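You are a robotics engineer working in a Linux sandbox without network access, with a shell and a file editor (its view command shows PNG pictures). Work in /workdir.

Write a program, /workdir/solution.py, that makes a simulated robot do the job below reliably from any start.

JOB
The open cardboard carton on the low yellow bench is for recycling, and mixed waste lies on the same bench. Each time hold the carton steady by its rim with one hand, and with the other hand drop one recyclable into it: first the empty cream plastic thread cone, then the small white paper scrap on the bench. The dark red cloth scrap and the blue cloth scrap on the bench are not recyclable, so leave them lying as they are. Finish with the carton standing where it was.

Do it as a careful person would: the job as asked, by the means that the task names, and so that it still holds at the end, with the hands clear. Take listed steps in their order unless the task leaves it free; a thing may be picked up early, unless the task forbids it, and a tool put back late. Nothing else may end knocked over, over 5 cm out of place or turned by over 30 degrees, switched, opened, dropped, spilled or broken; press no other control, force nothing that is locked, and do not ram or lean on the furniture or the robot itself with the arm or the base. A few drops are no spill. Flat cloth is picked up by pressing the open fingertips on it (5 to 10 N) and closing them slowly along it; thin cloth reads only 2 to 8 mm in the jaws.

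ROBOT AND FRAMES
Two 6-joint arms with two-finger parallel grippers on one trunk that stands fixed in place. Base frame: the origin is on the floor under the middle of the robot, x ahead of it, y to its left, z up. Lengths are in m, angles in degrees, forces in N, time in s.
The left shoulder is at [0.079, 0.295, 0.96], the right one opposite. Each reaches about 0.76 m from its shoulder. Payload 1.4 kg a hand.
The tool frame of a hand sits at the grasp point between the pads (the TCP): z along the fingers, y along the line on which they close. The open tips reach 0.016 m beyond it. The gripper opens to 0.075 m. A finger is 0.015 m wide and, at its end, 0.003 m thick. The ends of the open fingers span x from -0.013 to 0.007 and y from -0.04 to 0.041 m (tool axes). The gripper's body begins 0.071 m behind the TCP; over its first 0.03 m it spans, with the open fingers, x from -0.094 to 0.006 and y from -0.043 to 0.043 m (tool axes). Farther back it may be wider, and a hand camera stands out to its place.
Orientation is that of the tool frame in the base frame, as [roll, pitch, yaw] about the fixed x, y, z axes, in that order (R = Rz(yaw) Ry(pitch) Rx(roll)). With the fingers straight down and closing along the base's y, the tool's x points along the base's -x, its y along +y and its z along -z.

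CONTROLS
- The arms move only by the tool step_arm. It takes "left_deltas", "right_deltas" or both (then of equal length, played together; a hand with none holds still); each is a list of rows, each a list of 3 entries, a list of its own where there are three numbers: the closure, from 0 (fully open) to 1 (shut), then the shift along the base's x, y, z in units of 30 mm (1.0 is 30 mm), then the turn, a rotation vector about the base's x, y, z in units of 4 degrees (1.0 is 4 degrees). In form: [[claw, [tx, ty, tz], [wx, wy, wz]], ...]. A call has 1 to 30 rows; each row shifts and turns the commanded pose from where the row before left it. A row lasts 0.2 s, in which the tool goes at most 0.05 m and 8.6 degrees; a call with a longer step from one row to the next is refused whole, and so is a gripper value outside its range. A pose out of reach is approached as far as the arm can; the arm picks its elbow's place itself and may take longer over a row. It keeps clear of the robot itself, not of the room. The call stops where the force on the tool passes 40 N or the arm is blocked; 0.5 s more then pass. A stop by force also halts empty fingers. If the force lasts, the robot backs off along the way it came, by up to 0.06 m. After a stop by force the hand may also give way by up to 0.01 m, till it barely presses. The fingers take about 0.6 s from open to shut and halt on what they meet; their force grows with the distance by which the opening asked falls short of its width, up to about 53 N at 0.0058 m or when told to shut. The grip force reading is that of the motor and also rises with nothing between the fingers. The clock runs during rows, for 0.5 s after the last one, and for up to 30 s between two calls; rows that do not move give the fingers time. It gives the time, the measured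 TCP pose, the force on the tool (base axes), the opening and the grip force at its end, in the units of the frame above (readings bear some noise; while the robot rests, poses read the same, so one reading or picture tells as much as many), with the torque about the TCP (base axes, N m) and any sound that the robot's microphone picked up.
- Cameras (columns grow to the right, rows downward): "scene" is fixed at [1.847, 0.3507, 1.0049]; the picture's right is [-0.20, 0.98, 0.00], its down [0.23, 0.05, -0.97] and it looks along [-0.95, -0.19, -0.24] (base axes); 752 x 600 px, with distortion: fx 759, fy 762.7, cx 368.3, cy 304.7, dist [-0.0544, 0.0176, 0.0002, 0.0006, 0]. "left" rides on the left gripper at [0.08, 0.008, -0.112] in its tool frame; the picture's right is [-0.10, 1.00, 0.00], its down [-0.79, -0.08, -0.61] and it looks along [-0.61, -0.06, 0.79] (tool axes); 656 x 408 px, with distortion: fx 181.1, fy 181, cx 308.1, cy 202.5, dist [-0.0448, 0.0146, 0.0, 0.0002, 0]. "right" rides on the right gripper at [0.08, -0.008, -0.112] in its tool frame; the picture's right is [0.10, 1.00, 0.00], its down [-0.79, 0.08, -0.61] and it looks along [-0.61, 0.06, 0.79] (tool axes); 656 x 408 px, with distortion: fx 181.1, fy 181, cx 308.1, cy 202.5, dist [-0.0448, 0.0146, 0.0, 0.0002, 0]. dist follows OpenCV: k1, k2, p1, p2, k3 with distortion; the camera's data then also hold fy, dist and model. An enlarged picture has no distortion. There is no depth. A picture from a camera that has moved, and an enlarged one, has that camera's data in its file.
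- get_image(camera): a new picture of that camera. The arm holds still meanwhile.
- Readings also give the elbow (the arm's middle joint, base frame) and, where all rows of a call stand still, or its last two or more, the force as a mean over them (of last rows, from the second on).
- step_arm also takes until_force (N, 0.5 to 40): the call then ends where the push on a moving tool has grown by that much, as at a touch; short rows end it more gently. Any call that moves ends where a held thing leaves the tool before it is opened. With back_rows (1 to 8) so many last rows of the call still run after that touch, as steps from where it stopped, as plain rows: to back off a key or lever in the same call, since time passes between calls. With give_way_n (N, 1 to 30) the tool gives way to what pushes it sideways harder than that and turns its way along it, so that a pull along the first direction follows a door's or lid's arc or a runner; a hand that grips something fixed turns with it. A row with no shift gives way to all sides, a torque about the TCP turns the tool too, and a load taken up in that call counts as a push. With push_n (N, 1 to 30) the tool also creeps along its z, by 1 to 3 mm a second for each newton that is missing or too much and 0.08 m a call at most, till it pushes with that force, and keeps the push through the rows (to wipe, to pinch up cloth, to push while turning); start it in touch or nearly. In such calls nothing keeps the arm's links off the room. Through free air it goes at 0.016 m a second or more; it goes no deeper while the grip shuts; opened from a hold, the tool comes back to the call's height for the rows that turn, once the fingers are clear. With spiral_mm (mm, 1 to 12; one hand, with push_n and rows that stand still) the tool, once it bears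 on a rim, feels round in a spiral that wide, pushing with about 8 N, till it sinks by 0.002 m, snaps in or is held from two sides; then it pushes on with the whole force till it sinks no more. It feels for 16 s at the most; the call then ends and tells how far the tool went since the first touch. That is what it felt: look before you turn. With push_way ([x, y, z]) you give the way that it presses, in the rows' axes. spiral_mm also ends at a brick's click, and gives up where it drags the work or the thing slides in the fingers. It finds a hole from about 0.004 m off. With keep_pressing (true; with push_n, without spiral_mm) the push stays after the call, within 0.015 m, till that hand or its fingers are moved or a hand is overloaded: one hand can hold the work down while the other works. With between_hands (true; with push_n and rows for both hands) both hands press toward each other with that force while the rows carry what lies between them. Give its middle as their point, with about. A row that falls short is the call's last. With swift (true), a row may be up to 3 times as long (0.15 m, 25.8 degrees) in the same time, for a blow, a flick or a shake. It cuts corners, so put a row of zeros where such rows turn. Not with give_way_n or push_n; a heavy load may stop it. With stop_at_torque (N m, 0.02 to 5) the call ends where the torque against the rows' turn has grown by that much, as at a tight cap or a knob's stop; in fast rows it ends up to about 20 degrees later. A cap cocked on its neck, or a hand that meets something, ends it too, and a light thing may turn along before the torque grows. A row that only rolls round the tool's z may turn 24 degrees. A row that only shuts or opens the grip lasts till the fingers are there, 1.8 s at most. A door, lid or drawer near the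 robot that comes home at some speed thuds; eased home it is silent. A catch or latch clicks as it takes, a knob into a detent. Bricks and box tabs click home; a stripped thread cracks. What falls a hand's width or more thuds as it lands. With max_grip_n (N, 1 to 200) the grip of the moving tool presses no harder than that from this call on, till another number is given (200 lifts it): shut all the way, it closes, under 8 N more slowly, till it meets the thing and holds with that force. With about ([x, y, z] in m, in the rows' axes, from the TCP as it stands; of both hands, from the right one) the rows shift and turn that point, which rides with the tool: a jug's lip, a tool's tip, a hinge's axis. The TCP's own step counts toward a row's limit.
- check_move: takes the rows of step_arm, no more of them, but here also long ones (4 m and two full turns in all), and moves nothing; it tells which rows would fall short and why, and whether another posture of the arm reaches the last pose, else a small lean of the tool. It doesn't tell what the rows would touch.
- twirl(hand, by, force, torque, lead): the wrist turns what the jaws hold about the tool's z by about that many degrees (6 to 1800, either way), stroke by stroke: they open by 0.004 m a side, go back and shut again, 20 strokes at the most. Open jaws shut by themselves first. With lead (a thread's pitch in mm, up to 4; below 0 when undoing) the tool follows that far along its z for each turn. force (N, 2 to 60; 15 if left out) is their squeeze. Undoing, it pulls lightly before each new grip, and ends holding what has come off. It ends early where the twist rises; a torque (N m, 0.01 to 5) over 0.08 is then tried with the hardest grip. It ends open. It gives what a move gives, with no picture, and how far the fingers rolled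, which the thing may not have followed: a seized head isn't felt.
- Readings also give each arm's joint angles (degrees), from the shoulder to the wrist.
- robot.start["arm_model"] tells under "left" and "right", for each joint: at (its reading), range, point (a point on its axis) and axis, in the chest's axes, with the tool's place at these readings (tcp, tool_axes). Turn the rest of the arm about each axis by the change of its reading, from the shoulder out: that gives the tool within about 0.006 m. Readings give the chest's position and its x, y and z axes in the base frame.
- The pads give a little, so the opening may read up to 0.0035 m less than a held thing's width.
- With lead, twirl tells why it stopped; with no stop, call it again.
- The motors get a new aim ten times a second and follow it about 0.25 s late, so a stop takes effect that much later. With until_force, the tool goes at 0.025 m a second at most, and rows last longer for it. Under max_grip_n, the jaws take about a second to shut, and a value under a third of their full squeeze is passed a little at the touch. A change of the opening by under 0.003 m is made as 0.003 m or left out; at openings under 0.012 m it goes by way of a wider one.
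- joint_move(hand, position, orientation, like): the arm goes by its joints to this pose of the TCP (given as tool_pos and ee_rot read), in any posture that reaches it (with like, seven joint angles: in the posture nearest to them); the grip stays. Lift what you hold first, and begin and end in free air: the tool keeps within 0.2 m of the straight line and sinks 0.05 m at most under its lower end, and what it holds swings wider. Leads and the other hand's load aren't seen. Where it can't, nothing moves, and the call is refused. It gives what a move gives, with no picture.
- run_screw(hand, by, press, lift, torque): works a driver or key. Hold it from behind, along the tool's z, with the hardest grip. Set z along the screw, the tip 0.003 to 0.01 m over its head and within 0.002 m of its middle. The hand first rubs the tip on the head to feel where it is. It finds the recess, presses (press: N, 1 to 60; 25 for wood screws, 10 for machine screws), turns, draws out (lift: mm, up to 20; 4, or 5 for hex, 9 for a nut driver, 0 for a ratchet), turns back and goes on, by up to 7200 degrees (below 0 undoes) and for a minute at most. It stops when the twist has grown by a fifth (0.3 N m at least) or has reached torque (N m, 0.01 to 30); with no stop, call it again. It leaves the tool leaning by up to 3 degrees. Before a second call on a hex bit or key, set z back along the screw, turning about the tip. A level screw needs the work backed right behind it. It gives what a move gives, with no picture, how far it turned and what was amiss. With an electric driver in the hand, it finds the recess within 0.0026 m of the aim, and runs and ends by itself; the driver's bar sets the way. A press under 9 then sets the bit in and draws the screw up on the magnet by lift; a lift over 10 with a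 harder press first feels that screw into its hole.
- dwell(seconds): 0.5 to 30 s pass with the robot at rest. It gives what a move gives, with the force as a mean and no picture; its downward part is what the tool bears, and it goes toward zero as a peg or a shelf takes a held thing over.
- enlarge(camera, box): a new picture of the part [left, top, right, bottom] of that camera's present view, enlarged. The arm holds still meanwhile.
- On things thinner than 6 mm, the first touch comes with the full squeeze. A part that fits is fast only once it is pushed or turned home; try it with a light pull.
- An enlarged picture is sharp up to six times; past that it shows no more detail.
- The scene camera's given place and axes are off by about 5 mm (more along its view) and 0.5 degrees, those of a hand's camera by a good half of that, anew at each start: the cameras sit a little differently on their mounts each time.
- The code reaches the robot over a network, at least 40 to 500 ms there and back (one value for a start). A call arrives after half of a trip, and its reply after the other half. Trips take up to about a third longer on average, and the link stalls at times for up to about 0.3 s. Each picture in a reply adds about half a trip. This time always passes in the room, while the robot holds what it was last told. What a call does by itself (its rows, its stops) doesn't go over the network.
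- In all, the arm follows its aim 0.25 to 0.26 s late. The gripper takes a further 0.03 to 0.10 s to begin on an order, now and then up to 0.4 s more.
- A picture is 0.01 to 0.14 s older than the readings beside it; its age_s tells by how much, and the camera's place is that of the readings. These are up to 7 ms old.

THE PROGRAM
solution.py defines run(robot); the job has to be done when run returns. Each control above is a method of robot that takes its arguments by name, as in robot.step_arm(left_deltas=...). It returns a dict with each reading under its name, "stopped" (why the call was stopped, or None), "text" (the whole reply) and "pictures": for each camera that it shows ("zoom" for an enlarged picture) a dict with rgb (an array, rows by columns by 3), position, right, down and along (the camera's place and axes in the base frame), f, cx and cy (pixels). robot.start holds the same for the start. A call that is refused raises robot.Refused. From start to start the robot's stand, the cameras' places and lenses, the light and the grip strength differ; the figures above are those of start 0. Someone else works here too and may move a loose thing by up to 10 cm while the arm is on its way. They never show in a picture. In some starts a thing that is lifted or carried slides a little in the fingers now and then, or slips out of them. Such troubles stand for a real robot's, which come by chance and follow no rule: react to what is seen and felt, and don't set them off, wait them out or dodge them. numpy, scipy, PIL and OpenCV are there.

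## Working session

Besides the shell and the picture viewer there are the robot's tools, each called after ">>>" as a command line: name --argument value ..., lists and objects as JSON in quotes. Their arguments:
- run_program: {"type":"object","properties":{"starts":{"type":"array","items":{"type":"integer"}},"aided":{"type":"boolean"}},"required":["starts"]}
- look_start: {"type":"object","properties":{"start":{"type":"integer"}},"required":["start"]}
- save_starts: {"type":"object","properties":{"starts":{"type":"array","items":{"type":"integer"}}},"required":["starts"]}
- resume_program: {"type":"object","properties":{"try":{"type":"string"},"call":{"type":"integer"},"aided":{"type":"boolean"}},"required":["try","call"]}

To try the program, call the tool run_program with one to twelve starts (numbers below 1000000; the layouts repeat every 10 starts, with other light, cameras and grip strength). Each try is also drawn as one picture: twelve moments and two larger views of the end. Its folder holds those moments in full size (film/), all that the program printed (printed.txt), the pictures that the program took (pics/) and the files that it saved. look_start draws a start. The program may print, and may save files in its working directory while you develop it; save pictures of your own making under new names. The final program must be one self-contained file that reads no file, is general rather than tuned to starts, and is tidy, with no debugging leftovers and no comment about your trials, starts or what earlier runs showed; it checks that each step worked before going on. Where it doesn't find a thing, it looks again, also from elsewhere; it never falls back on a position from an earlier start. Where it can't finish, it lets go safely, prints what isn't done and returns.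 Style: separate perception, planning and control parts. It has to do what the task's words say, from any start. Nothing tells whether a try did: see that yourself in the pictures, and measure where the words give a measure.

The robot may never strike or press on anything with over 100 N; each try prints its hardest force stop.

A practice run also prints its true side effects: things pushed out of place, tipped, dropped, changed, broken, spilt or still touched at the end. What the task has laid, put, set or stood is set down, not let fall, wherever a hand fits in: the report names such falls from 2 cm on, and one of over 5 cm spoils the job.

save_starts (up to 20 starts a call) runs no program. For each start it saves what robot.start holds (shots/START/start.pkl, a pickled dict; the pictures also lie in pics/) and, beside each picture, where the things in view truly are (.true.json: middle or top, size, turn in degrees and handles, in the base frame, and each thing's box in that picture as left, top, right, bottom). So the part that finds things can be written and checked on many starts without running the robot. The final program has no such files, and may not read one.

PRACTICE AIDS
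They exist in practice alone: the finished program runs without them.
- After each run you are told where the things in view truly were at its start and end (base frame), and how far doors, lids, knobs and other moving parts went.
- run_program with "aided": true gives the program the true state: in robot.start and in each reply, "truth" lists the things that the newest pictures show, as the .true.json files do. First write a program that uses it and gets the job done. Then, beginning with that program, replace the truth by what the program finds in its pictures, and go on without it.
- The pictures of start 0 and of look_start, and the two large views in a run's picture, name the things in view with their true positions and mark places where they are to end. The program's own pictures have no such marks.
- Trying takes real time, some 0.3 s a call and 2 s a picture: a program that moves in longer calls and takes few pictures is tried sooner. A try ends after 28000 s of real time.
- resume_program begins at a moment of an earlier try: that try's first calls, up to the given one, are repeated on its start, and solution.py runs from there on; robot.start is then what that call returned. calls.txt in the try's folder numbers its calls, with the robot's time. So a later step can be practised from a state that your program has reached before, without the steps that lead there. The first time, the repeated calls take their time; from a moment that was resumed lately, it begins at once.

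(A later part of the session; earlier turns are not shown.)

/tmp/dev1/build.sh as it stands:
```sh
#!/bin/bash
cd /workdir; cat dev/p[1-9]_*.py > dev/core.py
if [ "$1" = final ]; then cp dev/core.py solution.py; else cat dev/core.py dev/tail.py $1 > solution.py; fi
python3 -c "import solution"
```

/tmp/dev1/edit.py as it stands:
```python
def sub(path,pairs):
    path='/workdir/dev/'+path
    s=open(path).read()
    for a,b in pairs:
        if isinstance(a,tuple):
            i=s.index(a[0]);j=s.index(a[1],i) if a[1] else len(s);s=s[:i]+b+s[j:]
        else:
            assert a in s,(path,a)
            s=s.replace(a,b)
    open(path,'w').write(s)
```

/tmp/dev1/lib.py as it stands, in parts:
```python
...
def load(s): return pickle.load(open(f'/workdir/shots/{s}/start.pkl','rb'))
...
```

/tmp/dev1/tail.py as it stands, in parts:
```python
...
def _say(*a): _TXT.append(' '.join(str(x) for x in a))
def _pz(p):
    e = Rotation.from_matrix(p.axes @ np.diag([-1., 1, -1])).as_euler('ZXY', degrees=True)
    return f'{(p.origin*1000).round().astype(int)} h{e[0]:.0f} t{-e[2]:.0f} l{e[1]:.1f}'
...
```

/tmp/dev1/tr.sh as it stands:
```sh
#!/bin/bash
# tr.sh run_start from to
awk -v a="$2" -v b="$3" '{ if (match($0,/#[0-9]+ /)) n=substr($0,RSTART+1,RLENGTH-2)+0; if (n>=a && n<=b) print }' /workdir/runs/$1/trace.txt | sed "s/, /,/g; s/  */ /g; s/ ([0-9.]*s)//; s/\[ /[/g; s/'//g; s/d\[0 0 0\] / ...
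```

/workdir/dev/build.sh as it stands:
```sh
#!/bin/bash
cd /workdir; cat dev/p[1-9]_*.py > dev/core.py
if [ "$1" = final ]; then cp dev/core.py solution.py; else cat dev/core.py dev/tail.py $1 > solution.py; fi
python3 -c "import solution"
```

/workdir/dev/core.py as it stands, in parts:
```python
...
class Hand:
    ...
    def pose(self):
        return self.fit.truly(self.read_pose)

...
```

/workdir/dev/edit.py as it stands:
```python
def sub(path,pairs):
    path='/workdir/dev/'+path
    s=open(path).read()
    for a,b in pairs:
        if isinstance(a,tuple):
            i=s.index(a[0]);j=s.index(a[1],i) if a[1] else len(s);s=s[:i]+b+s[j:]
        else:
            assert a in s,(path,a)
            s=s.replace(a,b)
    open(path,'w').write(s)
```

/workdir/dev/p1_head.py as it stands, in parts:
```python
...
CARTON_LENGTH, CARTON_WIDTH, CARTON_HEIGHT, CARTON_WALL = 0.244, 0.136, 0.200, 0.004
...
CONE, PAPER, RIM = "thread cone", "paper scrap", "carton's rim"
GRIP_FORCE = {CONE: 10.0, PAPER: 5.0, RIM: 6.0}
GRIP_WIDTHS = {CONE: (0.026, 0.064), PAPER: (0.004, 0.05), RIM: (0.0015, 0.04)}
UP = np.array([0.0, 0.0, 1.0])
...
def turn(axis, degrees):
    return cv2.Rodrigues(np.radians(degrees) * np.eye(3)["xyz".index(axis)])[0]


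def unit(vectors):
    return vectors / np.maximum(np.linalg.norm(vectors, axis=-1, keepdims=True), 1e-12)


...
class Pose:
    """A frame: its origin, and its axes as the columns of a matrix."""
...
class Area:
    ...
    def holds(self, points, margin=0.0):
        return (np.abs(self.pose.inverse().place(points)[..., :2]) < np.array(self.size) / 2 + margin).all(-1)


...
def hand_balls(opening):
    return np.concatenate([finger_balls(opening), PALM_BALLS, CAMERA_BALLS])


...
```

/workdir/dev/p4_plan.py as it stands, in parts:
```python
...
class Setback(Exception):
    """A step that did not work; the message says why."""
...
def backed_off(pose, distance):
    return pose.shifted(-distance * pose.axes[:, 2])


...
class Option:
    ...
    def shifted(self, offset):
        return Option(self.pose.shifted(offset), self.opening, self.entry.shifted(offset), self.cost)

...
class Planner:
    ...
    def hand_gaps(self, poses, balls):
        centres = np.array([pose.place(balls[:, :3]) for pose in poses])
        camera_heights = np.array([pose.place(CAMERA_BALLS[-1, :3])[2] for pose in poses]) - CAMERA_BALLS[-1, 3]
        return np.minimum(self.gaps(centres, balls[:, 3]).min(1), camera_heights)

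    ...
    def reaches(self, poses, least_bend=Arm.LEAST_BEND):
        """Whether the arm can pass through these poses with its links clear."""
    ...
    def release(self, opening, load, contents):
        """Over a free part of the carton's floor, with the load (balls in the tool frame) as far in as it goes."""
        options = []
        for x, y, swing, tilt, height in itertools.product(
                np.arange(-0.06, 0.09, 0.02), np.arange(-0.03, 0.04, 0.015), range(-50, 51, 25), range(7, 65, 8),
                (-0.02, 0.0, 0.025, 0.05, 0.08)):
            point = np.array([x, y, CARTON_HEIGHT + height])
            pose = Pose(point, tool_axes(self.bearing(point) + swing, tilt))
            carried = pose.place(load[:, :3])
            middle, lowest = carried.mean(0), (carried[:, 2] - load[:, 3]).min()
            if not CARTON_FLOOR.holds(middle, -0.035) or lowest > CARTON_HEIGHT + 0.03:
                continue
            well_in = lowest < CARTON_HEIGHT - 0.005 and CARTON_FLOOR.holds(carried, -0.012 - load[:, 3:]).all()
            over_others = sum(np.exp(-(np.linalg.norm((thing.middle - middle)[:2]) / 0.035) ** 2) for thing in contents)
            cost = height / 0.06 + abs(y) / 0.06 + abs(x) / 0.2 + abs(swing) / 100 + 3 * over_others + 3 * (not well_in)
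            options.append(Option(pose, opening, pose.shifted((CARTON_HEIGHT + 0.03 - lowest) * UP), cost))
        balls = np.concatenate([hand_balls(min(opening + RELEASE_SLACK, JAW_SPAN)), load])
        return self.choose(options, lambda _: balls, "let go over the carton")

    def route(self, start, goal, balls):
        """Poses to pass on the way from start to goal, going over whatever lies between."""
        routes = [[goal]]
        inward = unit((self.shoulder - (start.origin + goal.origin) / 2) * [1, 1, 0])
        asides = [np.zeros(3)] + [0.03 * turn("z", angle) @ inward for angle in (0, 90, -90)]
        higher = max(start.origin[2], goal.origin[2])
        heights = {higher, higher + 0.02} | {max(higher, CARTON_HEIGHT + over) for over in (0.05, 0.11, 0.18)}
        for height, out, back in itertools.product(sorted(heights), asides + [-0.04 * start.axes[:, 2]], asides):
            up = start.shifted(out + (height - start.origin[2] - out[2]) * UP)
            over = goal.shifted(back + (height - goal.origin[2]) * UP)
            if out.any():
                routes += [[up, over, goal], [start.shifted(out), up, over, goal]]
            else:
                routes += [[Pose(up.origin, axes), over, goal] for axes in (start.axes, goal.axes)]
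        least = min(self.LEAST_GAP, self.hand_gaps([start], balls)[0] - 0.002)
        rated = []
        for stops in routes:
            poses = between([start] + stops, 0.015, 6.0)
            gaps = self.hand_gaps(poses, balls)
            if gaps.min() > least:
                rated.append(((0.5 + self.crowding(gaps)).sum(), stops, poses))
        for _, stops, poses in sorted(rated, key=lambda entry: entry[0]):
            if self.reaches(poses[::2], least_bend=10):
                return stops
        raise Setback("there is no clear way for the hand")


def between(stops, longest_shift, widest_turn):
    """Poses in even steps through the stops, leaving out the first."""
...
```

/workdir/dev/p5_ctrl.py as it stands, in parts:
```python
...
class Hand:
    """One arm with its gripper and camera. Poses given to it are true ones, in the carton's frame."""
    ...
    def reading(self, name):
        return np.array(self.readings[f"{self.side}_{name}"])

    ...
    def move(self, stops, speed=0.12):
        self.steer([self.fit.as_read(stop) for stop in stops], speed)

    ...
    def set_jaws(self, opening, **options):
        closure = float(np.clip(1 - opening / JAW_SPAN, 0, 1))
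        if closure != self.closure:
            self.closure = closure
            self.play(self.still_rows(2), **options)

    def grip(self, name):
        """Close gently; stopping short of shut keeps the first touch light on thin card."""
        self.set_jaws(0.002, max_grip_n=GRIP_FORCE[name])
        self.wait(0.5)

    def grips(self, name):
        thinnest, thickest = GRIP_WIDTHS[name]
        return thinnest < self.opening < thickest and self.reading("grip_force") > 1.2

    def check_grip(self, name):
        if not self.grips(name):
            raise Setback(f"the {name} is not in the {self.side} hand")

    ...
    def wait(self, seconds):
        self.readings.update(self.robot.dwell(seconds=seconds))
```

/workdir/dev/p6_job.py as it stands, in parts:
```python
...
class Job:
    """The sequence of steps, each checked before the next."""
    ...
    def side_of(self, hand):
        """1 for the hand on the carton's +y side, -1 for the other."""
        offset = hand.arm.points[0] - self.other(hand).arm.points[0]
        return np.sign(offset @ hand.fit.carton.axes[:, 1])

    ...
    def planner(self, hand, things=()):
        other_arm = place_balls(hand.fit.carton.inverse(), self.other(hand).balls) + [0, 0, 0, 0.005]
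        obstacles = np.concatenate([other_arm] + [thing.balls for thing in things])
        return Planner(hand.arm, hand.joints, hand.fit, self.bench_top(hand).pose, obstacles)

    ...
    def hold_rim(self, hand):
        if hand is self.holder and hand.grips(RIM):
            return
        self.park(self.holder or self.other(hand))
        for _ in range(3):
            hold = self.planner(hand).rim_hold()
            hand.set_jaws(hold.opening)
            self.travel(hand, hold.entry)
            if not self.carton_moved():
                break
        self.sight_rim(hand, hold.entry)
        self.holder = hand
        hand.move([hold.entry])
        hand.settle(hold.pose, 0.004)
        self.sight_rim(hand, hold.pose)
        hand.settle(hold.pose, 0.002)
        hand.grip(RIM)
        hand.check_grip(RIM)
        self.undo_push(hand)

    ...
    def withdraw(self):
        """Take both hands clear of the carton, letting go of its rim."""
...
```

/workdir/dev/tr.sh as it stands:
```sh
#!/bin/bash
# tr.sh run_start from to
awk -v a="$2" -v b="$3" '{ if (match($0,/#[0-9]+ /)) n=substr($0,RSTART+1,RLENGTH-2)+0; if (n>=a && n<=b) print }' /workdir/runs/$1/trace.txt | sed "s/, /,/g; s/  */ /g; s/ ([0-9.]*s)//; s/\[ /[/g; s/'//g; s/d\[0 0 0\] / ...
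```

```bash
cd /workdir; cat > /tmp/e.py <<'EOF'
import sys; sys.path.insert(0,'/workdir/dev')
from edit import sub
sub('p4_plan.py',[
(('    def route(self','        least = min(self.LEAST_GAP'),
'''    def detours(self, start, goal):
        """Ways from start to goal that rise, cross and sink, some with a step aside at either end."""
        inward = unit((self.shoulder - (start.origin + goal.origin) / 2) * [1, 1, 0])
        asides = [np.zeros(3)] + [0.03 * turn("z", angle) @ inward for angle in (0, 90, -90)]
        firsts, lasts = ([end.shifted(aside) for aside in asides] + [backed_off(end, 0.05)] for end in (start, goal))
        higher = max(start.origin[2], goal.origin[2])
        heights = {higher, higher + 0.02} | {max(higher, CARTON_HEIGHT + over) for over in (0.05, 0.11, 0.18)}
        for height, first, last in itertools.product(sorted(heights), firsts, lasts):
            up, over = (pose.shifted((height - pose.origin[2]) * UP) for pose in (first, last))
            yield [up, over, goal]
            yield [Pose(up.origin, goal.axes), over, goal]
            yield [first, up, over, last, goal]

    def route(self, start, goal, balls):
        """Poses to pass on the way from start to goal, going over whatever lies between."""
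'''),
('        for stops in routes:\n','        for stops in [[goal], *self.detours(start, goal)]:\n'),
('''        least = min(self.LEAST_GAP, self.hand_gaps([start], balls)[0] - 0.002)
''','''        straight = between([start, goal], 0.015, 6.0)
        if self.hand_gaps(straight, balls).min() > 0.025 and self.reaches(straight[::2], least_bend=10):
            return [goal]
        least = min(self.LEAST_GAP, self.hand_gaps([start], balls)[0] - 0.002)
'''),
])
EOF
python3 /tmp/e.py; dev/build.sh
```

```text
(no output)
```

>>> run_program --starts '[10,12,101,102,103,104]'

```text
start 10: the program ran to its end; ended at 163 s after 83 calls; force stops 0; side effects: none; picture: runs/009_start10/film.png
truly, at the start (base frame, m): open thread carton middle [0.422, 0.028, 0.501], turned -84.0 degrees; empty thread cone middle [0.38, -0.13, 0.457], turned -90.0 degrees; paper scrap middle [0.37, 0.22, 0.404], turned -90.0 degrees; cloth scrap middle [0.49, 0.25, 0.403], turned -90.0 degrees; cloth scrap middle [0.529, 0.18, 0.403], turned -90.0 degrees; coverstitch machine power switch middle [0.35, 0.39, 0.639], turned to 0.0 degrees (shut 0.0, open 90.0); coverstitch machine stitch dial middle [0.32, 0.5, 0.88], turned to 70.0 degrees (shut 0.0, open 140.0); coverstitch machine hand wheel middle [0.397, 0.57, 0.93], turned to -0.0 degrees (shut 0.0, open 360.0); coverstitch machine looper cover middle [0.19, 0.478, 0.772], turned to 0.0 degrees (shut 0.0, open 85.0); coverstitch machine third tension knob middle [0.26, 0.509, 0.999], turned to 90.0 degrees (shut 0.0, open 180.0); coverstitch machine second tension knob middle [0.21, 0.509, 1.002], turned to 90.0 degrees (shut 0.0, open 180.0); coverstitch machine first tension knob middle [0.16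, 0.509, 1.005], turned to 90.0 degrees (shut 0.0, open 180.0)
truly, at the end (base frame, m): open thread carton middle [0.421, 0.028, 0.501], turned -84.0 degrees; empty thread cone middle [0.472, 0.034, 0.461], turned -73.0 degrees; paper scrap middle [0.482, 0.084, 0.408], turned -117.0 degrees; cloth scrap middle [0.49, 0.25, 0.403], turned -90.0 degrees; cloth scrap middle [0.529, 0.18, 0.403], turned -90.0 degrees; coverstitch machine power switch middle [0.35, 0.39, 0.639], turned to 0.0 degrees (shut 0.0, open 90.0); coverstitch machine looper cover middle [0.19, 0.478, 0.772], turned to 0.0 degrees (shut 0.0, open 85.0); coverstitch machine stitch dial middle [0.32, 0.5, 0.88], turned to 70.0 degrees (shut 0.0, open 140.0); coverstitch machine third tension knob middle [0.26, 0.509, 0.999], turned to 90.0 degrees (shut 0.0, open 180.0); coverstitch machine hand wheel middle [0.397, 0.57, 0.93], turned to -0.0 degrees (shut 0.0, open 360.0); coverstitch machine second tension knob middle [0.21, 0.509, 1.002], turned to 90.0 degrees (shut 0.0, open 180.0); bundle bench middle [0.445, 0.035, 0.29], turned -90.0 degrees; coverstitch machine first tension knob middle [0.16, 0.509, 1.005], turned to 90.0 degrees (shut 0.0, open 180.0)
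truly, parts that move: coverstitch machine power switch turns from 0 (shut) to 90 (open) degrees: 0 at the start, 0 to 0 on the way, 0 at the end; coverstitch machine stitch dial turns from 0 (shut) to 140 (open) degrees: 70 at the start, 70 to 70 on the way, 70 at the end; coverstitch machine hand wheel turns from 0 (shut) to 360 (open) degrees: -0 at the start, -0 to -0 on the way, -0 at the end; coverstitch machine looper cover turns from 0 (shut) to 85 (open) degrees: 0 at the start, 0 to 0 on the way, 0 at the end; coverstitch machine third tension knob turns from 0 (shut) to 180 (open) degrees: 90 at the start, 90 to 90 on the way, 90 at the end; coverstitch machine second tension knob turns from 0 (shut) to 180 (open) degrees: 90 at the start, 90 to 90 on the way, 90 at the end; coverstitch machine first tension knob turns from 0 (shut) to 180 (open) degrees: 90 at the start, 90 to 90 on the way, 90 at the end

start 12: the program ran to its end; ended at 146 s after 80 calls; force stops 0; side effects: none; picture: runs/009_start12/film.png
truly, at the start (base frame, m): open thread carton middle [0.472, 0.028, 0.501], turned -84.0 degrees; empty thread cone middle [0.43, -0.13, 0.457], turned -90.0 degrees; paper scrap middle [0.42, 0.22, 0.404], turned -90.0 degrees; cloth scrap middle [0.54, 0.25, 0.403], turned -90.0 degrees; cloth scrap middle [0.579, 0.18, 0.403], turned -90.0 degrees; coverstitch machine power switch middle [0.4, 0.39, 0.639], turned to 0.0 degrees (shut 0.0, open 90.0); coverstitch machine stitch dial middle [0.37, 0.5, 0.88], turned to 70.0 degrees (shut 0.0, open 140.0); coverstitch machine looper cover middle [0.24, 0.478, 0.772], turned to 0.0 degrees (shut 0.0, open 85.0); coverstitch machine hand wheel middle [0.447, 0.57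, 0.93], turned to -0.0 degrees (shut 0.0, open 360.0); coverstitch machine third tension knob middle [0.31, 0.509, 0.999], turned to 90.0 degrees (shut 0.0, open 180.0); coverstitch machine second tension knob middle [0.26, 0.509, 1.002], turned to 90.0 degrees (shut 0.0, open 180.0); coverstitch machine first tension knob middle [0.21, 0.509, 1.005], turned to 90.0 degrees (shut 0.0, open 180.0); coverstitch machine needle bar middle [0.12, 0.55, 0.886], slid to 0.0 (shut 0.0, open 0.024); coverstitch machine presser foot middle [0.12, 0.565, 0.863], slid to 0.012 (shut 0.0, open 0.012)
truly, at the end (base frame, m): open thread carton middle [0.471, 0.03, 0.501], turned -84.0 degrees; empty thread cone middle [0.581, 0.092, 0.461], turned -112.0 degrees; paper scrap middle [0.514, 0.065, 0.408], turned -168.0 degrees; cloth scrap middle [0.54, 0.25, 0.403], turned -90.0 degrees; cloth scrap middle [0.579, 0.18, 0.403], turned -90.0 degrees; coverstitch machine power switch middle [0.4, 0.39, 0.639], turned to 0.0 degrees (shut 0.0, open 90.0); coverstitch machine looper cover middle [0.24, 0.478, 0.772], turned to 0.0 degrees (shut 0.0, open 85.0); coverstitch machine stitch dial middle [0.37, 0.5, 0.88], turned to 70.0 degrees (shut 0.0, open 140.0); coverstitch machine third tension knob middle [0.31, 0.509, 0.999], turned to 90.0 degrees (shut 0.0, open 180.0); coverstitch machine hand wheel middle [0.447, 0.57, 0.93], turned to -0.0 degrees (shut 0.0, open 360.0); coverstitch machine second tension knob middle [0.26, 0.509, 1.002], turned to 90.0 degrees (shut 0.0, open 180.0); bundle bench middle [0.495, 0.035, 0.29], turned -90.0 degrees; coverstitch machine first tension knob middle [0.21, 0.509, 1.005], turned to 90.0 degrees (shut 0.0, open 180.0); coverstitch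 machine needle bar middle [0.12, 0.55, 0.886], slid to 0.0 (shut 0.0, open 0.024)
truly, parts that move: coverstitch machine power switch turns from 0 (shut) to 90 (open) degrees: 0 at the start, 0 to 0 on the way, 0 at the end; coverstitch machine stitch dial turns from 0 (shut) to 140 (open) degrees: 70 at the start, 70 to 70 on the way, 70 at the end; coverstitch machine looper cover turns from 0 (shut) to 85 (open) degrees: 0 at the start, 0 to 0 on the way, 0 at the end; coverstitch machine hand wheel turns from 0 (shut) to 360 (open) degrees: -0 at the start, -0 to -0 on the way, -0 at the end; coverstitch machine third tension knob turns from 0 (shut) to 180 (open) degrees: 90 at the start, 90 to 90 on the way, 90 at the end; coverstitch machine second tension knob turns from 0 (shut) to 180 (open) degrees: 90 at the start, 90 to 90 on the way, 90 at the end; coverstitch machine first tension knob turns from 0 (shut) to 180 (open) degrees: 90 at the start, 90 to 90 on the way, 90 at the end; coverstitch machine needle bar slides from 0 (shut) to 24 (open) mm: 0 at the start, 0 to 0 on the way, 0 at the end

start 101: the program ran to its end; ended at 150 s after 82 calls; force stops 0; side effects: none; picture: runs/009_start101/film.png
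truly, at the start (base frame, m): open thread carton middle [0.522, 0.028, 0.501], turned -84.0 degrees; empty thread cone middle [0.48, -0.13, 0.457], turned -90.0 degrees; paper scrap middle [0.47, 0.22, 0.404], turned -90.0 degrees; cloth scrap middle [0.59, 0.25, 0.403], turned -90.0 degrees; cloth scrap middle [0.629, 0.18, 0.403], turned -90.0 degrees; coverstitch machine stitch dial middle [0.42, 0.5, 0.88], turned to 70.0 degrees (shut 0.0, open 140.0); coverstitch machine looper cover middle [0.29, 0.478, 0.772], turned to 0.0 degrees (shut 0.0, open 85.0); coverstitch machine power switch middle [0.45, 0.39, 0.639], turned to 0.0 degrees (shut 0.0, open 90.0); coverstitch machine hand wheel middle [0.497, 0.57, 0.93], turned to -0.0 degrees (shut 0.0, open 360.0)
truly, at the end (base frame, m): open thread carton middle [0.521, 0.029, 0.501], turned -84.0 degrees; empty thread cone middle [0.624, 0.087, 0.461], turned -95.0 degrees; paper scrap middle [0.551, 0.074, 0.408], turned -165.0 degrees; cloth scrap middle [0.59, 0.25, 0.403], turned -90.0 degrees; cloth scrap middle [0.629, 0.18, 0.403], turned -90.0 degrees; coverstitch machine power switch middle [0.45, 0.39, 0.639], turned to 0.0 degrees (shut 0.0, open 90.0); coverstitch machine looper cover middle [0.29, 0.478, 0.772], turned to 0.0 degrees (shut 0.0, open 85.0); bundle bench middle [0.545, 0.035, 0.29], turned -90.0 degrees
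truly, parts that move: coverstitch machine stitch dial turns from 0 (shut) to 140 (open) degrees: 70 at the start, 70 to 70 on the way, 70 at the end; coverstitch machine looper cover turns from 0 (shut) to 85 (open) degrees: 0 at the start, 0 to 0 on the way, 0 at the end; coverstitch machine power switch turns from 0 (shut) to 90 (open) degrees: 0 at the start, 0 to 0 on the way, 0 at the end; coverstitch machine hand wheel turns from 0 (shut) to 360 (open) degrees: -0 at the start, -0 to -0 on the way, -0 at the end

start 102: the program ran to its end; ended at 148 s after 81 calls; force stops 0; side effects: none; picture: runs/009_start102/film.png
truly, at the start (base frame, m): open thread carton middle [0.472, 0.028, 0.501], turned -84.0 degrees; empty thread cone middle [0.43, -0.13, 0.457], turned -90.0 degrees; paper scrap middle [0.42, 0.22, 0.404], turned -90.0 degrees; cloth scrap middle [0.54, 0.25, 0.403], turned -90.0 degrees; cloth scrap middle [0.579, 0.18, 0.403], turned -90.0 degrees; coverstitch machine power switch middle [0.4, 0.39, 0.639], turned to 0.0 degrees (shut 0.0, open 90.0); coverstitch machine stitch dial middle [0.37, 0.5, 0.88], turned to 70.0 degrees (shut 0.0, open 140.0); coverstitch machine looper cover middle [0.24, 0.478, 0.772], turned to 0.0 degrees (shut 0.0, open 85.0); coverstitch machine third tension knob middle [0.31, 0.509, 0.999], turned to 90.0 degrees (shut 0.0, open 180.0); coverstitch machine second tension knob middle [0.26, 0.509, 1.002], turned to 90.0 degrees (shut 0.0, open 180.0); coverstitch machine first tension knob middle [0.21, 0.509, 1.005], turned to 90.0 degrees (shut 0.0, open 180.0)
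truly, at the end (base frame, m): open thread carton middle [0.472, 0.028, 0.501], turned -84.0 degrees; empty thread cone middle [0.569, 0.063, 0.461], turned -98.0 degrees; paper scrap middle [0.494, 0.075, 0.408], turned -159.0 degrees; cloth scrap middle [0.54, 0.25, 0.403], turned -90.0 degrees; cloth scrap middle [0.579, 0.18, 0.403], turned -90.0 degrees; coverstitch machine power switch middle [0.4, 0.39, 0.639], turned to 0.0 degrees (shut 0.0, open 90.0); coverstitch machine looper cover middle [0.24, 0.478, 0.772], turned to 0.0 degrees (shut 0.0, open 85.0); coverstitch machine stitch dial middle [0.37, 0.5, 0.88], turned to 70.0 degrees (shut 0.0, open 140.0); coverstitch machine third tension knob middle [0.31, 0.509, 0.999], turned to 90.0 degrees (shut 0.0, open 180.0); coverstitch machine second tension knob middle [0.26, 0.509, 1.002], turned to 90.0 degrees (shut 0.0, open 180.0); bundle bench middle [0.495, 0.035, 0.29], turned -90.0 degrees; coverstitch machine first tension knob middle [0.21, 0.509, 1.005], turned to 90.0 degrees (shut 0.0, open 180.0)
truly, parts that move: coverstitch machine power switch turns from 0 (shut) to 90 (open) degrees: 0 at the start, 0 to 0 on the way, 0 at the end; coverstitch machine stitch dial turns from 0 (shut) to 140 (open) degrees: 70 at the start, 70 to 70 on the way, 70 at the end; coverstitch machine looper cover turns from 0 (shut) to 85 (open) degrees: 0 at the start, 0 to 0 on the way, 0 at the end; coverstitch machine third tension knob turns from 0 (shut) to 180 (open) degrees: 90 at the start, 90 to 90 on the way, 90 at the end; coverstitch machine second tension knob turns from 0 (shut) to 180 (open) degrees: 90 at the start, 90 to 90 on the way, 90 at the end; coverstitch machine first tension knob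 turns from 0 (shut) to 180 (open) degrees: 90 at the start, 90 to 90 on the way, 90 at the end

start 103: the program ran to its end; ended at 145 s after 78 calls; force stops 0; side effects: none; picture: runs/009_start103/film.png
truly, at the start (base frame, m): open thread carton middle [0.422, 0.028, 0.501], turned -84.0 degrees; empty thread cone middle [0.38, -0.13, 0.457], turned -90.0 degrees; paper scrap middle [0.37, 0.22, 0.404], turned -90.0 degrees; cloth scrap middle [0.49, 0.25, 0.403], turned -90.0 degrees; cloth scrap middle [0.529, 0.18, 0.403], turned -90.0 degrees; coverstitch machine stitch dial middle [0.32, 0.5, 0.88], turned to 70.0 degrees (shut 0.0, open 140.0); coverstitch machine third tension knob middle [0.26, 0.509, 0.999], turned to 90.0 degrees (shut 0.0, open 180.0); coverstitch machine power switch middle [0.35, 0.39, 0.639], turned to 0.0 degrees (shut 0.0, open 90.0); coverstitch machine looper cover middle [0.19, 0.478, 0.772], turned to 0.0 degrees (shut 0.0, open 85.0); coverstitch machine second tension knob middle [0.21, 0.509, 1.002], turned to 90.0 degrees (shut 0.0, open 180.0); coverstitch machine first tension knob middle [0.16, 0.509, 1.005], turned to 90.0 degrees (shut 0.0, open 180.0); coverstitch machine hand wheel middle [0.397, 0.57, 0.93], turned to -0.0 degrees (shut 0.0, open 360.0); coverstitch machine needle bar middle [0.07, 0.55, 0.886], slid to 0.0 (shut 0.0, open 0.024); coverstitch machine presser foot middle [0.07, 0.565, 0.863], slid to 0.012 (shut 0.0, open 0.012)
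truly, at the end (base frame, m): open thread carton middle [0.422, 0.029, 0.501], turned -84.0 degrees; empty thread cone middle [0.505, 0.068, 0.461], turned -97.0 degrees; paper scrap middle [0.461, 0.054, 0.408], turned -162.0 degrees; cloth scrap middle [0.49, 0.25, 0.403], turned -90.0 degrees; cloth scrap middle [0.529, 0.18, 0.403], turned -90.0 degrees; coverstitch machine power switch middle [0.35, 0.39, 0.639], turned to 0.0 degrees (shut 0.0, open 90.0); coverstitch machine looper cover middle [0.19, 0.478, 0.772], turned to 0.0 degrees (shut 0.0, open 85.0); coverstitch machine stitch dial middle [0.32, 0.5, 0.88], turned to 70.0 degrees (shut 0.0, open 140.0); coverstitch machine third tension knob middle [0.26, 0.509, 0.999], turned to 90.0 degrees (shut 0.0, open 180.0); coverstitch machine second tension knob middle [0.21, 0.509, 1.002], turned to 90.0 degrees (shut 0.0, open 180.0); bundle bench middle [0.445, 0.035, 0.29], turned -90.0 degrees; coverstitch machine first tension knob middle [0.16, 0.509, 1.005], turned to 90.0 degrees (shut 0.0, open 180.0)
truly, parts that move: coverstitch machine stitch dial turns from 0 (shut) to 140 (open) degrees: 70 at the start, 70 to 70 on the way, 70 at the end; coverstitch machine third tension knob turns from 0 (shut) to 180 (open) degrees: 90 at the start, 90 to 90 on the way, 90 at the end; coverstitch machine power switch turns from 0 (shut) to 90 (open) degrees: 0 at the start, 0 to 0 on the way, 0 at the end; coverstitch machine looper cover turns from 0 (shut) to 85 (open) degrees: 0 at the start, 0 to 0 on the way, 0 at the end; coverstitch machine second tension knob turns from 0 (shut) to 180 (open) degrees: 90 at the start, 90 to 90 on the way, 90 at the end; coverstitch machine first tension knob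 turns from 0 (shut) to 180 (open) degrees: 90 at the start, 90 to 90 on the way, 90 at the end; coverstitch machine hand wheel turns from 0 (shut) to 360 (open) degrees: -0 at the start, -0 to -0 on the way, -0 at the end; coverstitch machine needle bar slides from 0 (shut) to 24 (open) mm: 0 at the start, 0 to 0 on the way, 0 at the end

start 104: the program ran to its end; ended at 161 s after 85 calls; force stops 0; side effects: none; picture: runs/009_start104/film.png
truly, at the start (base frame, m): open thread carton middle [0.522, 0.028, 0.501], turned -84.0 degrees; empty thread cone middle [0.48, -0.13, 0.457], turned -90.0 degrees; paper scrap middle [0.47, 0.22, 0.404], turned -90.0 degrees; cloth scrap middle [0.59, 0.25, 0.403], turned -90.0 degrees; cloth scrap middle [0.629, 0.18, 0.403], turned -90.0 degrees; coverstitch machine looper cover middle [0.29, 0.478, 0.772], turned to 0.0 degrees (shut 0.0, open 85.0); coverstitch machine power switch middle [0.45, 0.39, 0.639], turned to 0.0 degrees (shut 0.0, open 90.0); coverstitch machine stitch dial middle [0.42, 0.5, 0.88], turned to 70.0 degrees (shut 0.0, open 140.0); coverstitch machine third tension knob middle [0.36, 0.509, 0.999], turned to 90.0 degrees (shut 0.0, open 180.0); coverstitch machine second tension knob middle [0.31, 0.509, 1.002], turned to 90.0 degrees (shut 0.0, open 180.0); coverstitch machine first tension knob middle [0.26, 0.509, 1.005], turned to 90.0 degrees (shut 0.0, open 180.0); coverstitch machine needle bar middle [0.17, 0.55, 0.886], slid to 0.0 (shut 0.0, open 0.024); coverstitch machine hand wheel middle [0.497, 0.57, 0.93], turned to -0.0 degrees (shut 0.0, open 360.0); coverstitch machine presser foot middle [0.17, 0.565, 0.863], slid to 0.012 (shut 0.0, open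 0.012)
truly, at the end (base frame, m): open thread carton middle [0.521, 0.028, 0.501], turned -84.0 degrees; empty thread cone middle [0.582, 0.101, 0.461], turned -60.0 degrees; paper scrap middle [0.616, 0.069, 0.408], turned -135.0 degrees; cloth scrap middle [0.59, 0.25, 0.403], turned -90.0 degrees; cloth scrap middle [0.629, 0.18, 0.403], turned -90.0 degrees; coverstitch machine power switch middle [0.45, 0.39, 0.639], turned to 0.0 degrees (shut 0.0, open 90.0); coverstitch machine looper cover middle [0.29, 0.478, 0.772], turned to 0.0 degrees (shut 0.0, open 85.0); coverstitch machine stitch dial middle [0.42, 0.5, 0.88], turned to 70.0 degrees (shut 0.0, open 140.0); coverstitch machine hand wheel middle [0.497, 0.57, 0.93], turned to -0.0 degrees (shut 0.0, open 360.0); coverstitch machine third tension knob middle [0.36, 0.509, 0.999], turned to 90.0 degrees (shut 0.0, open 180.0); coverstitch machine second tension knob middle [0.31, 0.509, 1.002], turned to 90.0 degrees (shut 0.0, open 180.0); bundle bench middle [0.545, 0.035, 0.29], turned -90.0 degrees; coverstitch machine first tension knob middle [0.26, 0.509, 1.005], turned to 90.0 degrees (shut 0.0, open 180.0)
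truly, parts that move: coverstitch machine looper cover turns from 0 (shut) to 85 (open) degrees: 0 at the start, 0 to 0 on the way, 0 at the end; coverstitch machine power switch turns from 0 (shut) to 90 (open) degrees: 0 at the start, 0 to 0 on the way, 0 at the end; coverstitch machine stitch dial turns from 0 (shut) to 140 (open) degrees: 70 at the start, 70 to 70 on the way, 70 at the end; coverstitch machine third tension knob turns from 0 (shut) to 180 (open) degrees: 90 at the start, 90 to 90 on the way, 90 at the end; coverstitch machine second tension knob turns from 0 (shut) to 180 (open) degrees: 90 at the start, 90 to 90 on the way, 90 at the end; coverstitch machine first tension knob turns from 0 (shut) to 180 (open) degrees: 90 at the start, 90 to 90 on the way, 90 at the end; coverstitch machine needle bar slides from 0 (shut) to 24 (open) mm: 0 at the start, 0 to 0 on the way, 0 at the end; coverstitch machine hand wheel turns from 0 (shut) to 360 (open) degrees: -0 at the start, -0 to -0 on the way, -0 at the end
```

```bash
cd /workdir; cat > dev/summ.py <<'EOF'
import sys,pickle,re,numpy as np
for d in sys.argv[1:]:
    log=pickle.load(open(d+'/log.pkl','rb'));out=[]
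    for h in ('right','left'):
        seq=None
        for name,k,r in log[1:]:
            rows=k.get(h+'_deltas')
            if rows and 'max_grip_n' in k: seq=[];out.append((r['t'],h,k['max_grip_n'],seq))
            elif rows and rows[-1][0]<.9: seq=None
            if seq is not None and h+'_grip_width' in r: seq.append((r[h+'_grip_width']*1000,r[h+'_grip_force']))
    out.sort(key=lambda o:o[0])
    print(d[5:],' '.join(f'{h[0]}{f:.0f}:{s[0][0]:.1f}>{s[-1][0]:.1f}({min(x[1] for x in s):.0f}-{max(x[1] for x in s):.0f})' for t,h,f,s in out))
EOF
python3 dev/summ.py runs/00[789]*; dev/tr.sh 009_start12 60 70 | cut -c1-130; grep -h "choose let" runs/009*/trace.txt | sed 's/  */ /g' | cut -c31-
```

```text
007_start0 l6:2.9>2.9(6-8) r10:36.8>35.9(8-8) r6:20.8>20.8(4-5) l5:30.8>30.8(3-4)
007_start2 l6:2.8>2.8(7-8) r10:42.5>42.5(8-9) r6:22.0>22.0(5-6) l5:30.7>30.1(3-7)
007_start3 l6:2.9>2.9(6-7) r10:39.1>38.2(7-8) r6:22.2>22.3(4-5) l5:30.7>30.7(3-4)
007_start7 l6:2.9>2.9(7-8) r10:38.9>38.6(8-11) r6:20.6>20.6(4-6) l5:30.8>29.8(4-5)
008_start1 l6:2.9>2.9(7-8) r10:40.0>36.7(6-8) r6:20.8>20.8(4-5) l5:30.7>30.7(6-7)
008_start10 l6:2.9>2.9(6-7) r10:41.4>40.9(9-10) r6:22.1>21.8(7-8) l5:30.4>30.4(7-8)
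008_start11 l6:3.1>3.1(6-8) r10:41.1>41.1(6-7) r6:19.7>19.7(4-6) l5:30.9>30.9(6-6)
008_start12 l6:3.0>3.0(7-8) r10:37.2>37.2(8-16) r6:22.5>22.5(5-6) l5:30.9>2.1(0-6)
008_start13 l6:2.9>2.9(6-7) r10:39.0>39.0(9-10) r6:21.1>21.1(4-5) l5:31.0>31.0(4-4)
008_start14 l6:2.9>2.9(7-8) r10:39.9>39.9(6-6) r6:20.5>20.5(8-10) l5:30.6>30.6(5-5)
008_start5 l6:2.9>2.9(7-8) r10:35.9>34.6(8-10) r6:20.8>20.5(5-7) l5:30.7>30.7(5-7)
008_start6 l6:2.4>2.4(58-59) r10:39.2>38.8(8-9) r6:21.0>21.0(5-7) l5:30.8>30.8(5-6)
008_start8 l6:2.5>2.5(58-59) r10:35.7>35.7(12-12) r6:21.1>21.1(5-6) l5:30.8>30.7(4-5)
008_start9 l6:3.0>3.0(6-7) r10:38.8>38.4(10-11) r6:22.8>22.8(5-6) l5:30.8>30.8(3-3)
009_start10 l6:2.9>2.9(6-8) r10:41.6>41.6(7-8) r6:21.4>21.6(5-6) l5:31.1>31.1(3-4)
009_start101 l6:2.7>2.7(7-8) r10:35.9>35.5(8-10) r6:23.4>23.4(4-5) l5:30.8>30.4(4-7)
009_start102 l6:2.9>2.9(7-8) r10:39.5>39.5(8-9) r6:22.3>22.4(4-6) l5:30.8>30.9(4-4)
009_start103 l6:2.9>2.9(6-7) r10:36.2>36.2(10-10) r6:22.3>22.3(4-6) l5:31.3>31.0(4-5)
009_start104 l6:2.7>2.9(7-8) r10:40.1>40.1(8-9) r6:21.8>21.9(4-6) l5:30.4>30.4(7-7)
009_start12 l6:3.0>3.0(7-8) r10:38.4>37.5(6-11) r6:23.1>23.1(5-7) l5:30.9>30.6(6-7)
look #60 left [0.49,0.0677,0.4035] [5.9 -2.3 0.3 -1.4] q1.00 at [-58 157 31] h4 t15 l-0.3
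find_thing #60 paper scrap bench [-58.7 159.3 0. ] z[0. 0. 1.]
find_cloths [array([0.057,0.177])]
 #61 t107.6 l n1 c0.20 d[1 -1 -5] p[0.4181,0.2176,0.4311] F[-1.0,0.7,2.9] w0.06 g0.0 
 #62 t108.4 l n1 c0.20 d[-3 2 -4] p[0.4145,0.2194,0.427] F[-2.3,0.3,5.0] w0.06 g0.0 
 #63 t110.2 l n6 c0.20 {push_n: 3.0,push_way: [0,0,-1]} p[0.4147,0.22,0.4165] F[-3.9,1.1,9.8] w0.06 g0.0 
 #64 t113.1 l n2 c0.97 {max_grip_n: 5.0} p[0.4209,0.2188,0.4164] F[-1.2,-1.3,4.1] w0.0309 g7.1 
 #65 t114.2 dwell [(0.0309,6.1),(0.0231,6.5)] 
 #66 t115.6 l n4 c0.97 d[-8 -1 32] p[0.3975,0.2231,0.4365] F[1.8,-0.6,-3.4] w0.0309 g6.4 
choose let go over the carton: [20 15 200] h-82 t63 l0.0 open 0.0309 gap [0.017]
route [[-103,177,260],[20,15,260],[20,15,260]] gap 0.024
 #67 t123.9 l n27 c0.97 d[102 -134 215] p[0.5062,0.0854,0.6604] F[-2.5,-0.4,3.8] w0.0306 g6.1 
 #68 t125.5 l n5 c0.97 d[0 0 -60] p[0.5048,0.0861,0.599] F[-4.6,0.6,6.1] w0.0306 g6.5 
 #69 t126.8 l n2 c0.30 p[0.506,0.0859,0.5994] F[-0.9,0.6,2.8] w0.0528 g0.1 {heard: thud}
 #70 t128.9 dwell [(0.0528,0.1),(0.0231,6.0)] 
 [ 60 0 200] h34 t31 l0.0 open 0.0416 gap [0.02] (0.5s)
 [ 60 0 200] h-34 t7 l0.0 open 0.0311 gap [0.026] (0.5s)
 [ 40 -30 225] h52 t55 l0.0 open 0.0359 gap [0.021] (1.3s)
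 [ 0 30 225] h-79 t63 l0.0 open 0.0308 gap [0.026] (0.6s)
 [ 60 0 200] h30 t39 l0.0 open 0.0395 gap [0.016] (0.8s)
 [ 0 30 225] h-82 t63 l0.0 open 0.0309 gap [0.024] (0.6s)
 [ 60 0 200] h34 t31 l0.0 open 0.0362 gap [0.021] (0.5s)
 [ 0 30 225] h-85 t63 l0.0 open 0.031 gap [0.029] (0.6s)
 [ 40 -15 225] h78 t63 l0.0 open 0.0401 gap [0.025] (1.0s)
 [ 60 0 200] h-29 t31 l0.0 open 0.0304 gap [0.028] (0.6s)
 [ 60 0 200] h31 t39 l0.0 open 0.0381 gap [0.018] (0.7s)
 [ 20 15 200] h-82 t63 l0.0 open 0.0309 gap [0.017] (0.6s)
```

```bash
cd /workdir; dev/tr.sh 008_start6 11 15 | grep -v truth | cut -c1-150; cp solution.py /tmp/sol_dev.py; cat > solution.py <<'EOF'
def run(robot):
    def jaw(w, n=1, **k):
        r = robot.step_arm(left_deltas=[[1 - w / 0.075, [0, 0, 0], [0, 0, 0]]] * n, **k)
        return r
    def s(r): return f"t{r['t']} w{r['left_grip_width']*1000:.1f} g{r['left_grip_force']}"
    for start, w, k in ((0.055, 0.003, {}), (0.02, 0.0035, {}), (0.02, 0.003, {}), (0.02, 0.0025, {}), (0.02, 0.002, {}), (0.008, 0.003, {}), (0.008, 0.0025, {}),
                        (0.02, 0.003, dict(max_grip_n=6)), (0.02, 0.0025, dict(max_grip_n=6)), (0.02, 0.002, dict(max_grip_n=6)), (0.02, 0.0, dict(max_grip_n=6)), (0.02, 0.001, dict(max_grip_n=6))):
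        a = jaw(start); b = jaw(w, **k); c = robot.dwell(seconds=0.5); d = robot.dwell(seconds=1.5)
        print(start, w, k, s(a), '|', s(b), '|', s(c), '|', s(d))
    print(b['text'][:200])
    jaw(0.055)
EOF
```

```text
look #11 left [0.4345,0.0588,0.4034] [6.1 3.1 1.5 2.3] q0.91 at [-91 66 199] h-0 t25 l-0.2
 #12 t17.4 l n1 c0.27 d[-1 0 0] p[0.3374,0.1144,0.6026] F[-0.6,1.4,3.7] w0.0549 g0.1 
 #13 t21.6 l n2 c0.97 {max_grip_n: 6.0} p[0.3383,0.1146,0.602] F[-1.5,0.7,3.3] w0.0024 g58.8 
 #14 t23.0 dwell [(0.0024,59.0),(0.0749,0.1)] 
choose take the thread cone: [-86 -187 87] h21 t38 l5.0 open 0.06 gap [0.009]
 #15 t24.7 r n2 c0.20 p[0.3931,-0.1176,0.7424] F[-1.1,0.0,0.9] w0.0598 g0.1 
route [[-99,-194,166]] gap 0.036
```

>>> resume_program --try "runs/008_start6" --call 12 --aided true

```text
start 6: the program ran to its end; ended at 95 s after 49 calls; force stops 0; side effects: none; picture: runs/010_start6/film.png
truly, at the start (base frame, m): open thread carton middle [0.422, 0.028, 0.501], turned -84.0 degrees; empty thread cone middle [0.38, -0.13, 0.457], turned -90.0 degrees; paper scrap middle [0.37, 0.22, 0.404], turned -90.0 degrees; cloth scrap middle [0.49, 0.25, 0.403], turned -90.0 degrees; cloth scrap middle [0.529, 0.18, 0.403], turned -90.0 degrees; coverstitch machine power switch middle [0.35, 0.39, 0.639], turned to 0.0 degrees (shut 0.0, open 90.0); coverstitch machine stitch dial middle [0.32, 0.5, 0.88], turned to 70.0 degrees (shut 0.0, open 140.0); coverstitch machine hand wheel middle [0.397, 0.57, 0.93], turned to -0.0 degrees (shut 0.0, open 360.0); coverstitch machine looper cover middle [0.19, 0.478, 0.772], turned to 0.0 degrees (shut 0.0, open 85.0); coverstitch machine third tension knob middle [0.26, 0.509, 0.999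], turned to 90.0 degrees (shut 0.0, open 180.0); coverstitch machine second tension knob middle [0.21, 0.509, 1.002], turned to 90.0 degrees (shut 0.0, open 180.0); coverstitch machine first tension knob middle [0.16, 0.509, 1.005], turned to 90.0 degrees (shut 0.0, open 180.0)
truly, at the end (base frame, m): open thread carton middle [0.421, 0.028, 0.501], turned -84.0 degrees; empty thread cone middle [0.38, -0.13, 0.457], turned -90.0 degrees; paper scrap middle [0.37, 0.22, 0.404], turned -90.0 degrees; cloth scrap middle [0.49, 0.25, 0.403], turned -90.0 degrees; cloth scrap middle [0.529, 0.18, 0.403], turned -90.0 degrees; coverstitch machine power switch middle [0.35, 0.39, 0.639], turned to 0.0 degrees (shut 0.0, open 90.0); bundle bench middle [0.445, 0.035, 0.29], turned -90.0 degrees; coverstitch machine looper cover middle [0.19, 0.478, 0.772], turned to 0.0 degrees (shut 0.0, open 85.0)
truly, parts that move: coverstitch machine power switch turns from 0 (shut) to 90 (open) degrees: 0 at the start, 0 to 0 on the way, 0 at the end; coverstitch machine stitch dial turns from 0 (shut) to 140 (open) degrees: 70 at the start, 70 to 70 on the way, 70 at the end; coverstitch machine hand wheel turns from 0 (shut) to 360 (open) degrees: -0 at the start, -0 to -0 on the way, -0 at the end; coverstitch machine looper cover turns from 0 (shut) to 85 (open) degrees: 0 at the start, 0 to 0 on the way, 0 at the end; coverstitch machine third tension knob turns from 0 (shut) to 180 (open) degrees: 90 at the start, 90 to 90 on the way, 90 at the end; coverstitch machine second tension knob turns from 0 (shut) to 180 (open) degrees: 90 at the start, 90 to 90 on the way, 90 at the end; coverstitch machine first tension knob turns from 0 (shut) to 180 (open) degrees: 90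 at the start, 90 to 90 on the way, 90 at the end
0.055 0.003 {} t18.4 w54.9 g0.0 | t19.8 w3.2 g2.6 | t21.1 w3.2 g2.7 | t23.4 w3.2 g2.6
0.02 0.0035 {} t24.6 w19.9 g0.2 | t25.8 w4.2 g0.0 | t27.0 w4.2 g0.0 | t29.3 w4.2 g0.1
0.02 0.003 {} t30.5 w19.9 g0.1 | t31.7 w3.2 g5.1 | t33.0 w3.2 g5.0 | t35.3 w3.2 g4.6
0.02 0.0025 {} t36.4 w19.9 g0.0 | t37.6 w3.2 g5.7 | t39.0 w3.2 g5.5 | t41.3 w3.2 g5.6
0.02 0.002 {} t42.3 w19.9 g0.1 | t44.1 w2.8 g6.8 | t45.4 w2.8 g8.2 | t47.6 w2.8 g7.4
0.008 0.003 {} t48.8 w8.0 g0.0 | t50.0 w3.8 g0.0 | t51.3 w3.8 g0.0 | t53.6 w3.8 g0.0
0.008 0.0025 {} t54.8 w7.3 g0.0 | t56.0 w3.2 g5.9 | t57.3 w3.2 g6.0 | t59.6 w3.2 g6.3
0.02 0.003 {'max_grip_n': 6} t60.8 w19.9 g0.0 | t62.6 w3.8 g0.1 | t64.0 w3.8 g0.1 | t66.2 w3.8 g0.0
0.02 0.0025 {'max_grip_n': 6} t67.5 w19.9 g0.1 | t69.3 w3.5 g0.0 | t70.6 w3.5 g0.0 | t72.9 w3.5 g0.0
0.02 0.002 {'max_grip_n': 6} t74.1 w20.3 g0.1 | t75.8 w2.8 g28.6 | t77.2 w2.8 g28.8 | t79.5 w2.8 g29.5
0.02 0.0 {'max_grip_n': 6} t80.7 w19.6 g0.0 | t83.2 w2.8 g7.8 | t84.5 w2.8 g7.6 | t86.8 w2.8 g8.9
0.02 0.001 {'max_grip_n': 6} t88.0 w19.9 g0.1 | t89.8 w2.4 g58.7 | t91.1 w2.8 g8.7 | t93.4 w2.8 g8.3
t: 89.8
left_tool_pos: [0.339, 0.1142, 0.6021]
left_ee_rot: [-176.3, 26.3, -174.6]
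left_contact_force: [-0.3, -0.8, 2.2]
left_mean force: [0.04, -0.37, 1.96]
left_torque: [0.1, 0.03, -0.09]
left_grip_
```

```bash
cd /workdir; cat > /tmp/e.py <<'EOF'
import sys; sys.path.insert(0,'/workdir/dev')
from edit import sub
sub('p5_ctrl.py',[
(('    def grip(self','    def grips'),'''    def grip(self, name):
        self.set_jaws(0.0, max_grip_n=GRIP_FORCE[name])
        self.wait(0.5)

    def pinch_wall(self):
        """On thin card a force limit only acts after a full squeeze, so first close by width alone."""
        self.set_jaws(0.6 * CARTON_WALL, max_grip_n=200)
        self.wait(0.5)
        if not 0.5 < self.reading("grip_force") / GRIP_FORCE[RIM] < 2:
            self.grip(RIM)

'''),
])
sub('p1_head.py',[('RIM: 6.0}','RIM: 7.5}')])
sub('p6_job.py',[('''        hand.grip(RIM)
''','''        if self.side_of(hand) > 0:
            hand.pinch_wall()
        else:
            hand.grip(RIM)
''')])
sub('p4_plan.py',[
('CARTON_FLOOR.holds(middle, -0.035)','CARTON_FLOOR.holds(middle, -0.028)'),
('/ 0.035) ** 2) for thing','/ 0.025) ** 2) for thing'),
('''            cost = height / 0.06 + abs(y) / 0.06 + abs(x) / 0.2 + abs(swing) / 100 + 3 * over_others + 3 * (not well_in)
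''','''            cost = (height / 0.06 + abs(y) / 0.06 + abs(x) / 0.2 + (swing / 50) ** 2 + (tilt / 70) ** 2
                    + 2.5 * over_others + 3 * (not well_in))
'''),
])
EOF
python3 /tmp/e.py
cat > dev/fault.py <<'EOF'

# ---- development: let go of the load on the way
_rng = None; _count = {}
_steer = Hand.steer; _travel = Job.travel; _recycle = Job.recycle
def _travel2(self, hand, goal, things=(), load=Job.NO_LOAD):
    global _rng
    if _rng is None: _rng = np.random.default_rng(int(hand.robot.start['left_tool_pos'][0] * 1e4))
    name = self.to_do[0]
    if not len(load) or _count.get(name, 0) >= 2 or goal.origin[2] < .2: return _travel(self, hand, goal, things, load)
    _count[name] = _count.get(name, 0) + 1
    poses = between([hand.pose] + self.planner(hand).route(hand.pose, goal, np.concatenate([hand_balls(hand.opening), load])), .024, 6)
    k = int(_rng.uniform(0, .3 if _count[name] == 1 else .75) * len(poses))
    if k: hand.move(poses[:k])
    _say('FAULT', name, k, 'of', len(poses), _pz(hand.pose))
    hand.closure = 1 - min(hand.opening + .012, .075) / .075
    hand.move(poses[k:k + 2]); hand.set_jaws(0)
    raise Setback('let go for a test')
def _recycle2(self, name):
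    try: _recycle(self, name)
    except Setback as e: print('FAILED', e); self.withdraw()
Job.travel = _travel2; Job.recycle = _recycle2
EOF
dev/build.sh dev/fault.py
```

```text
(no output)
```

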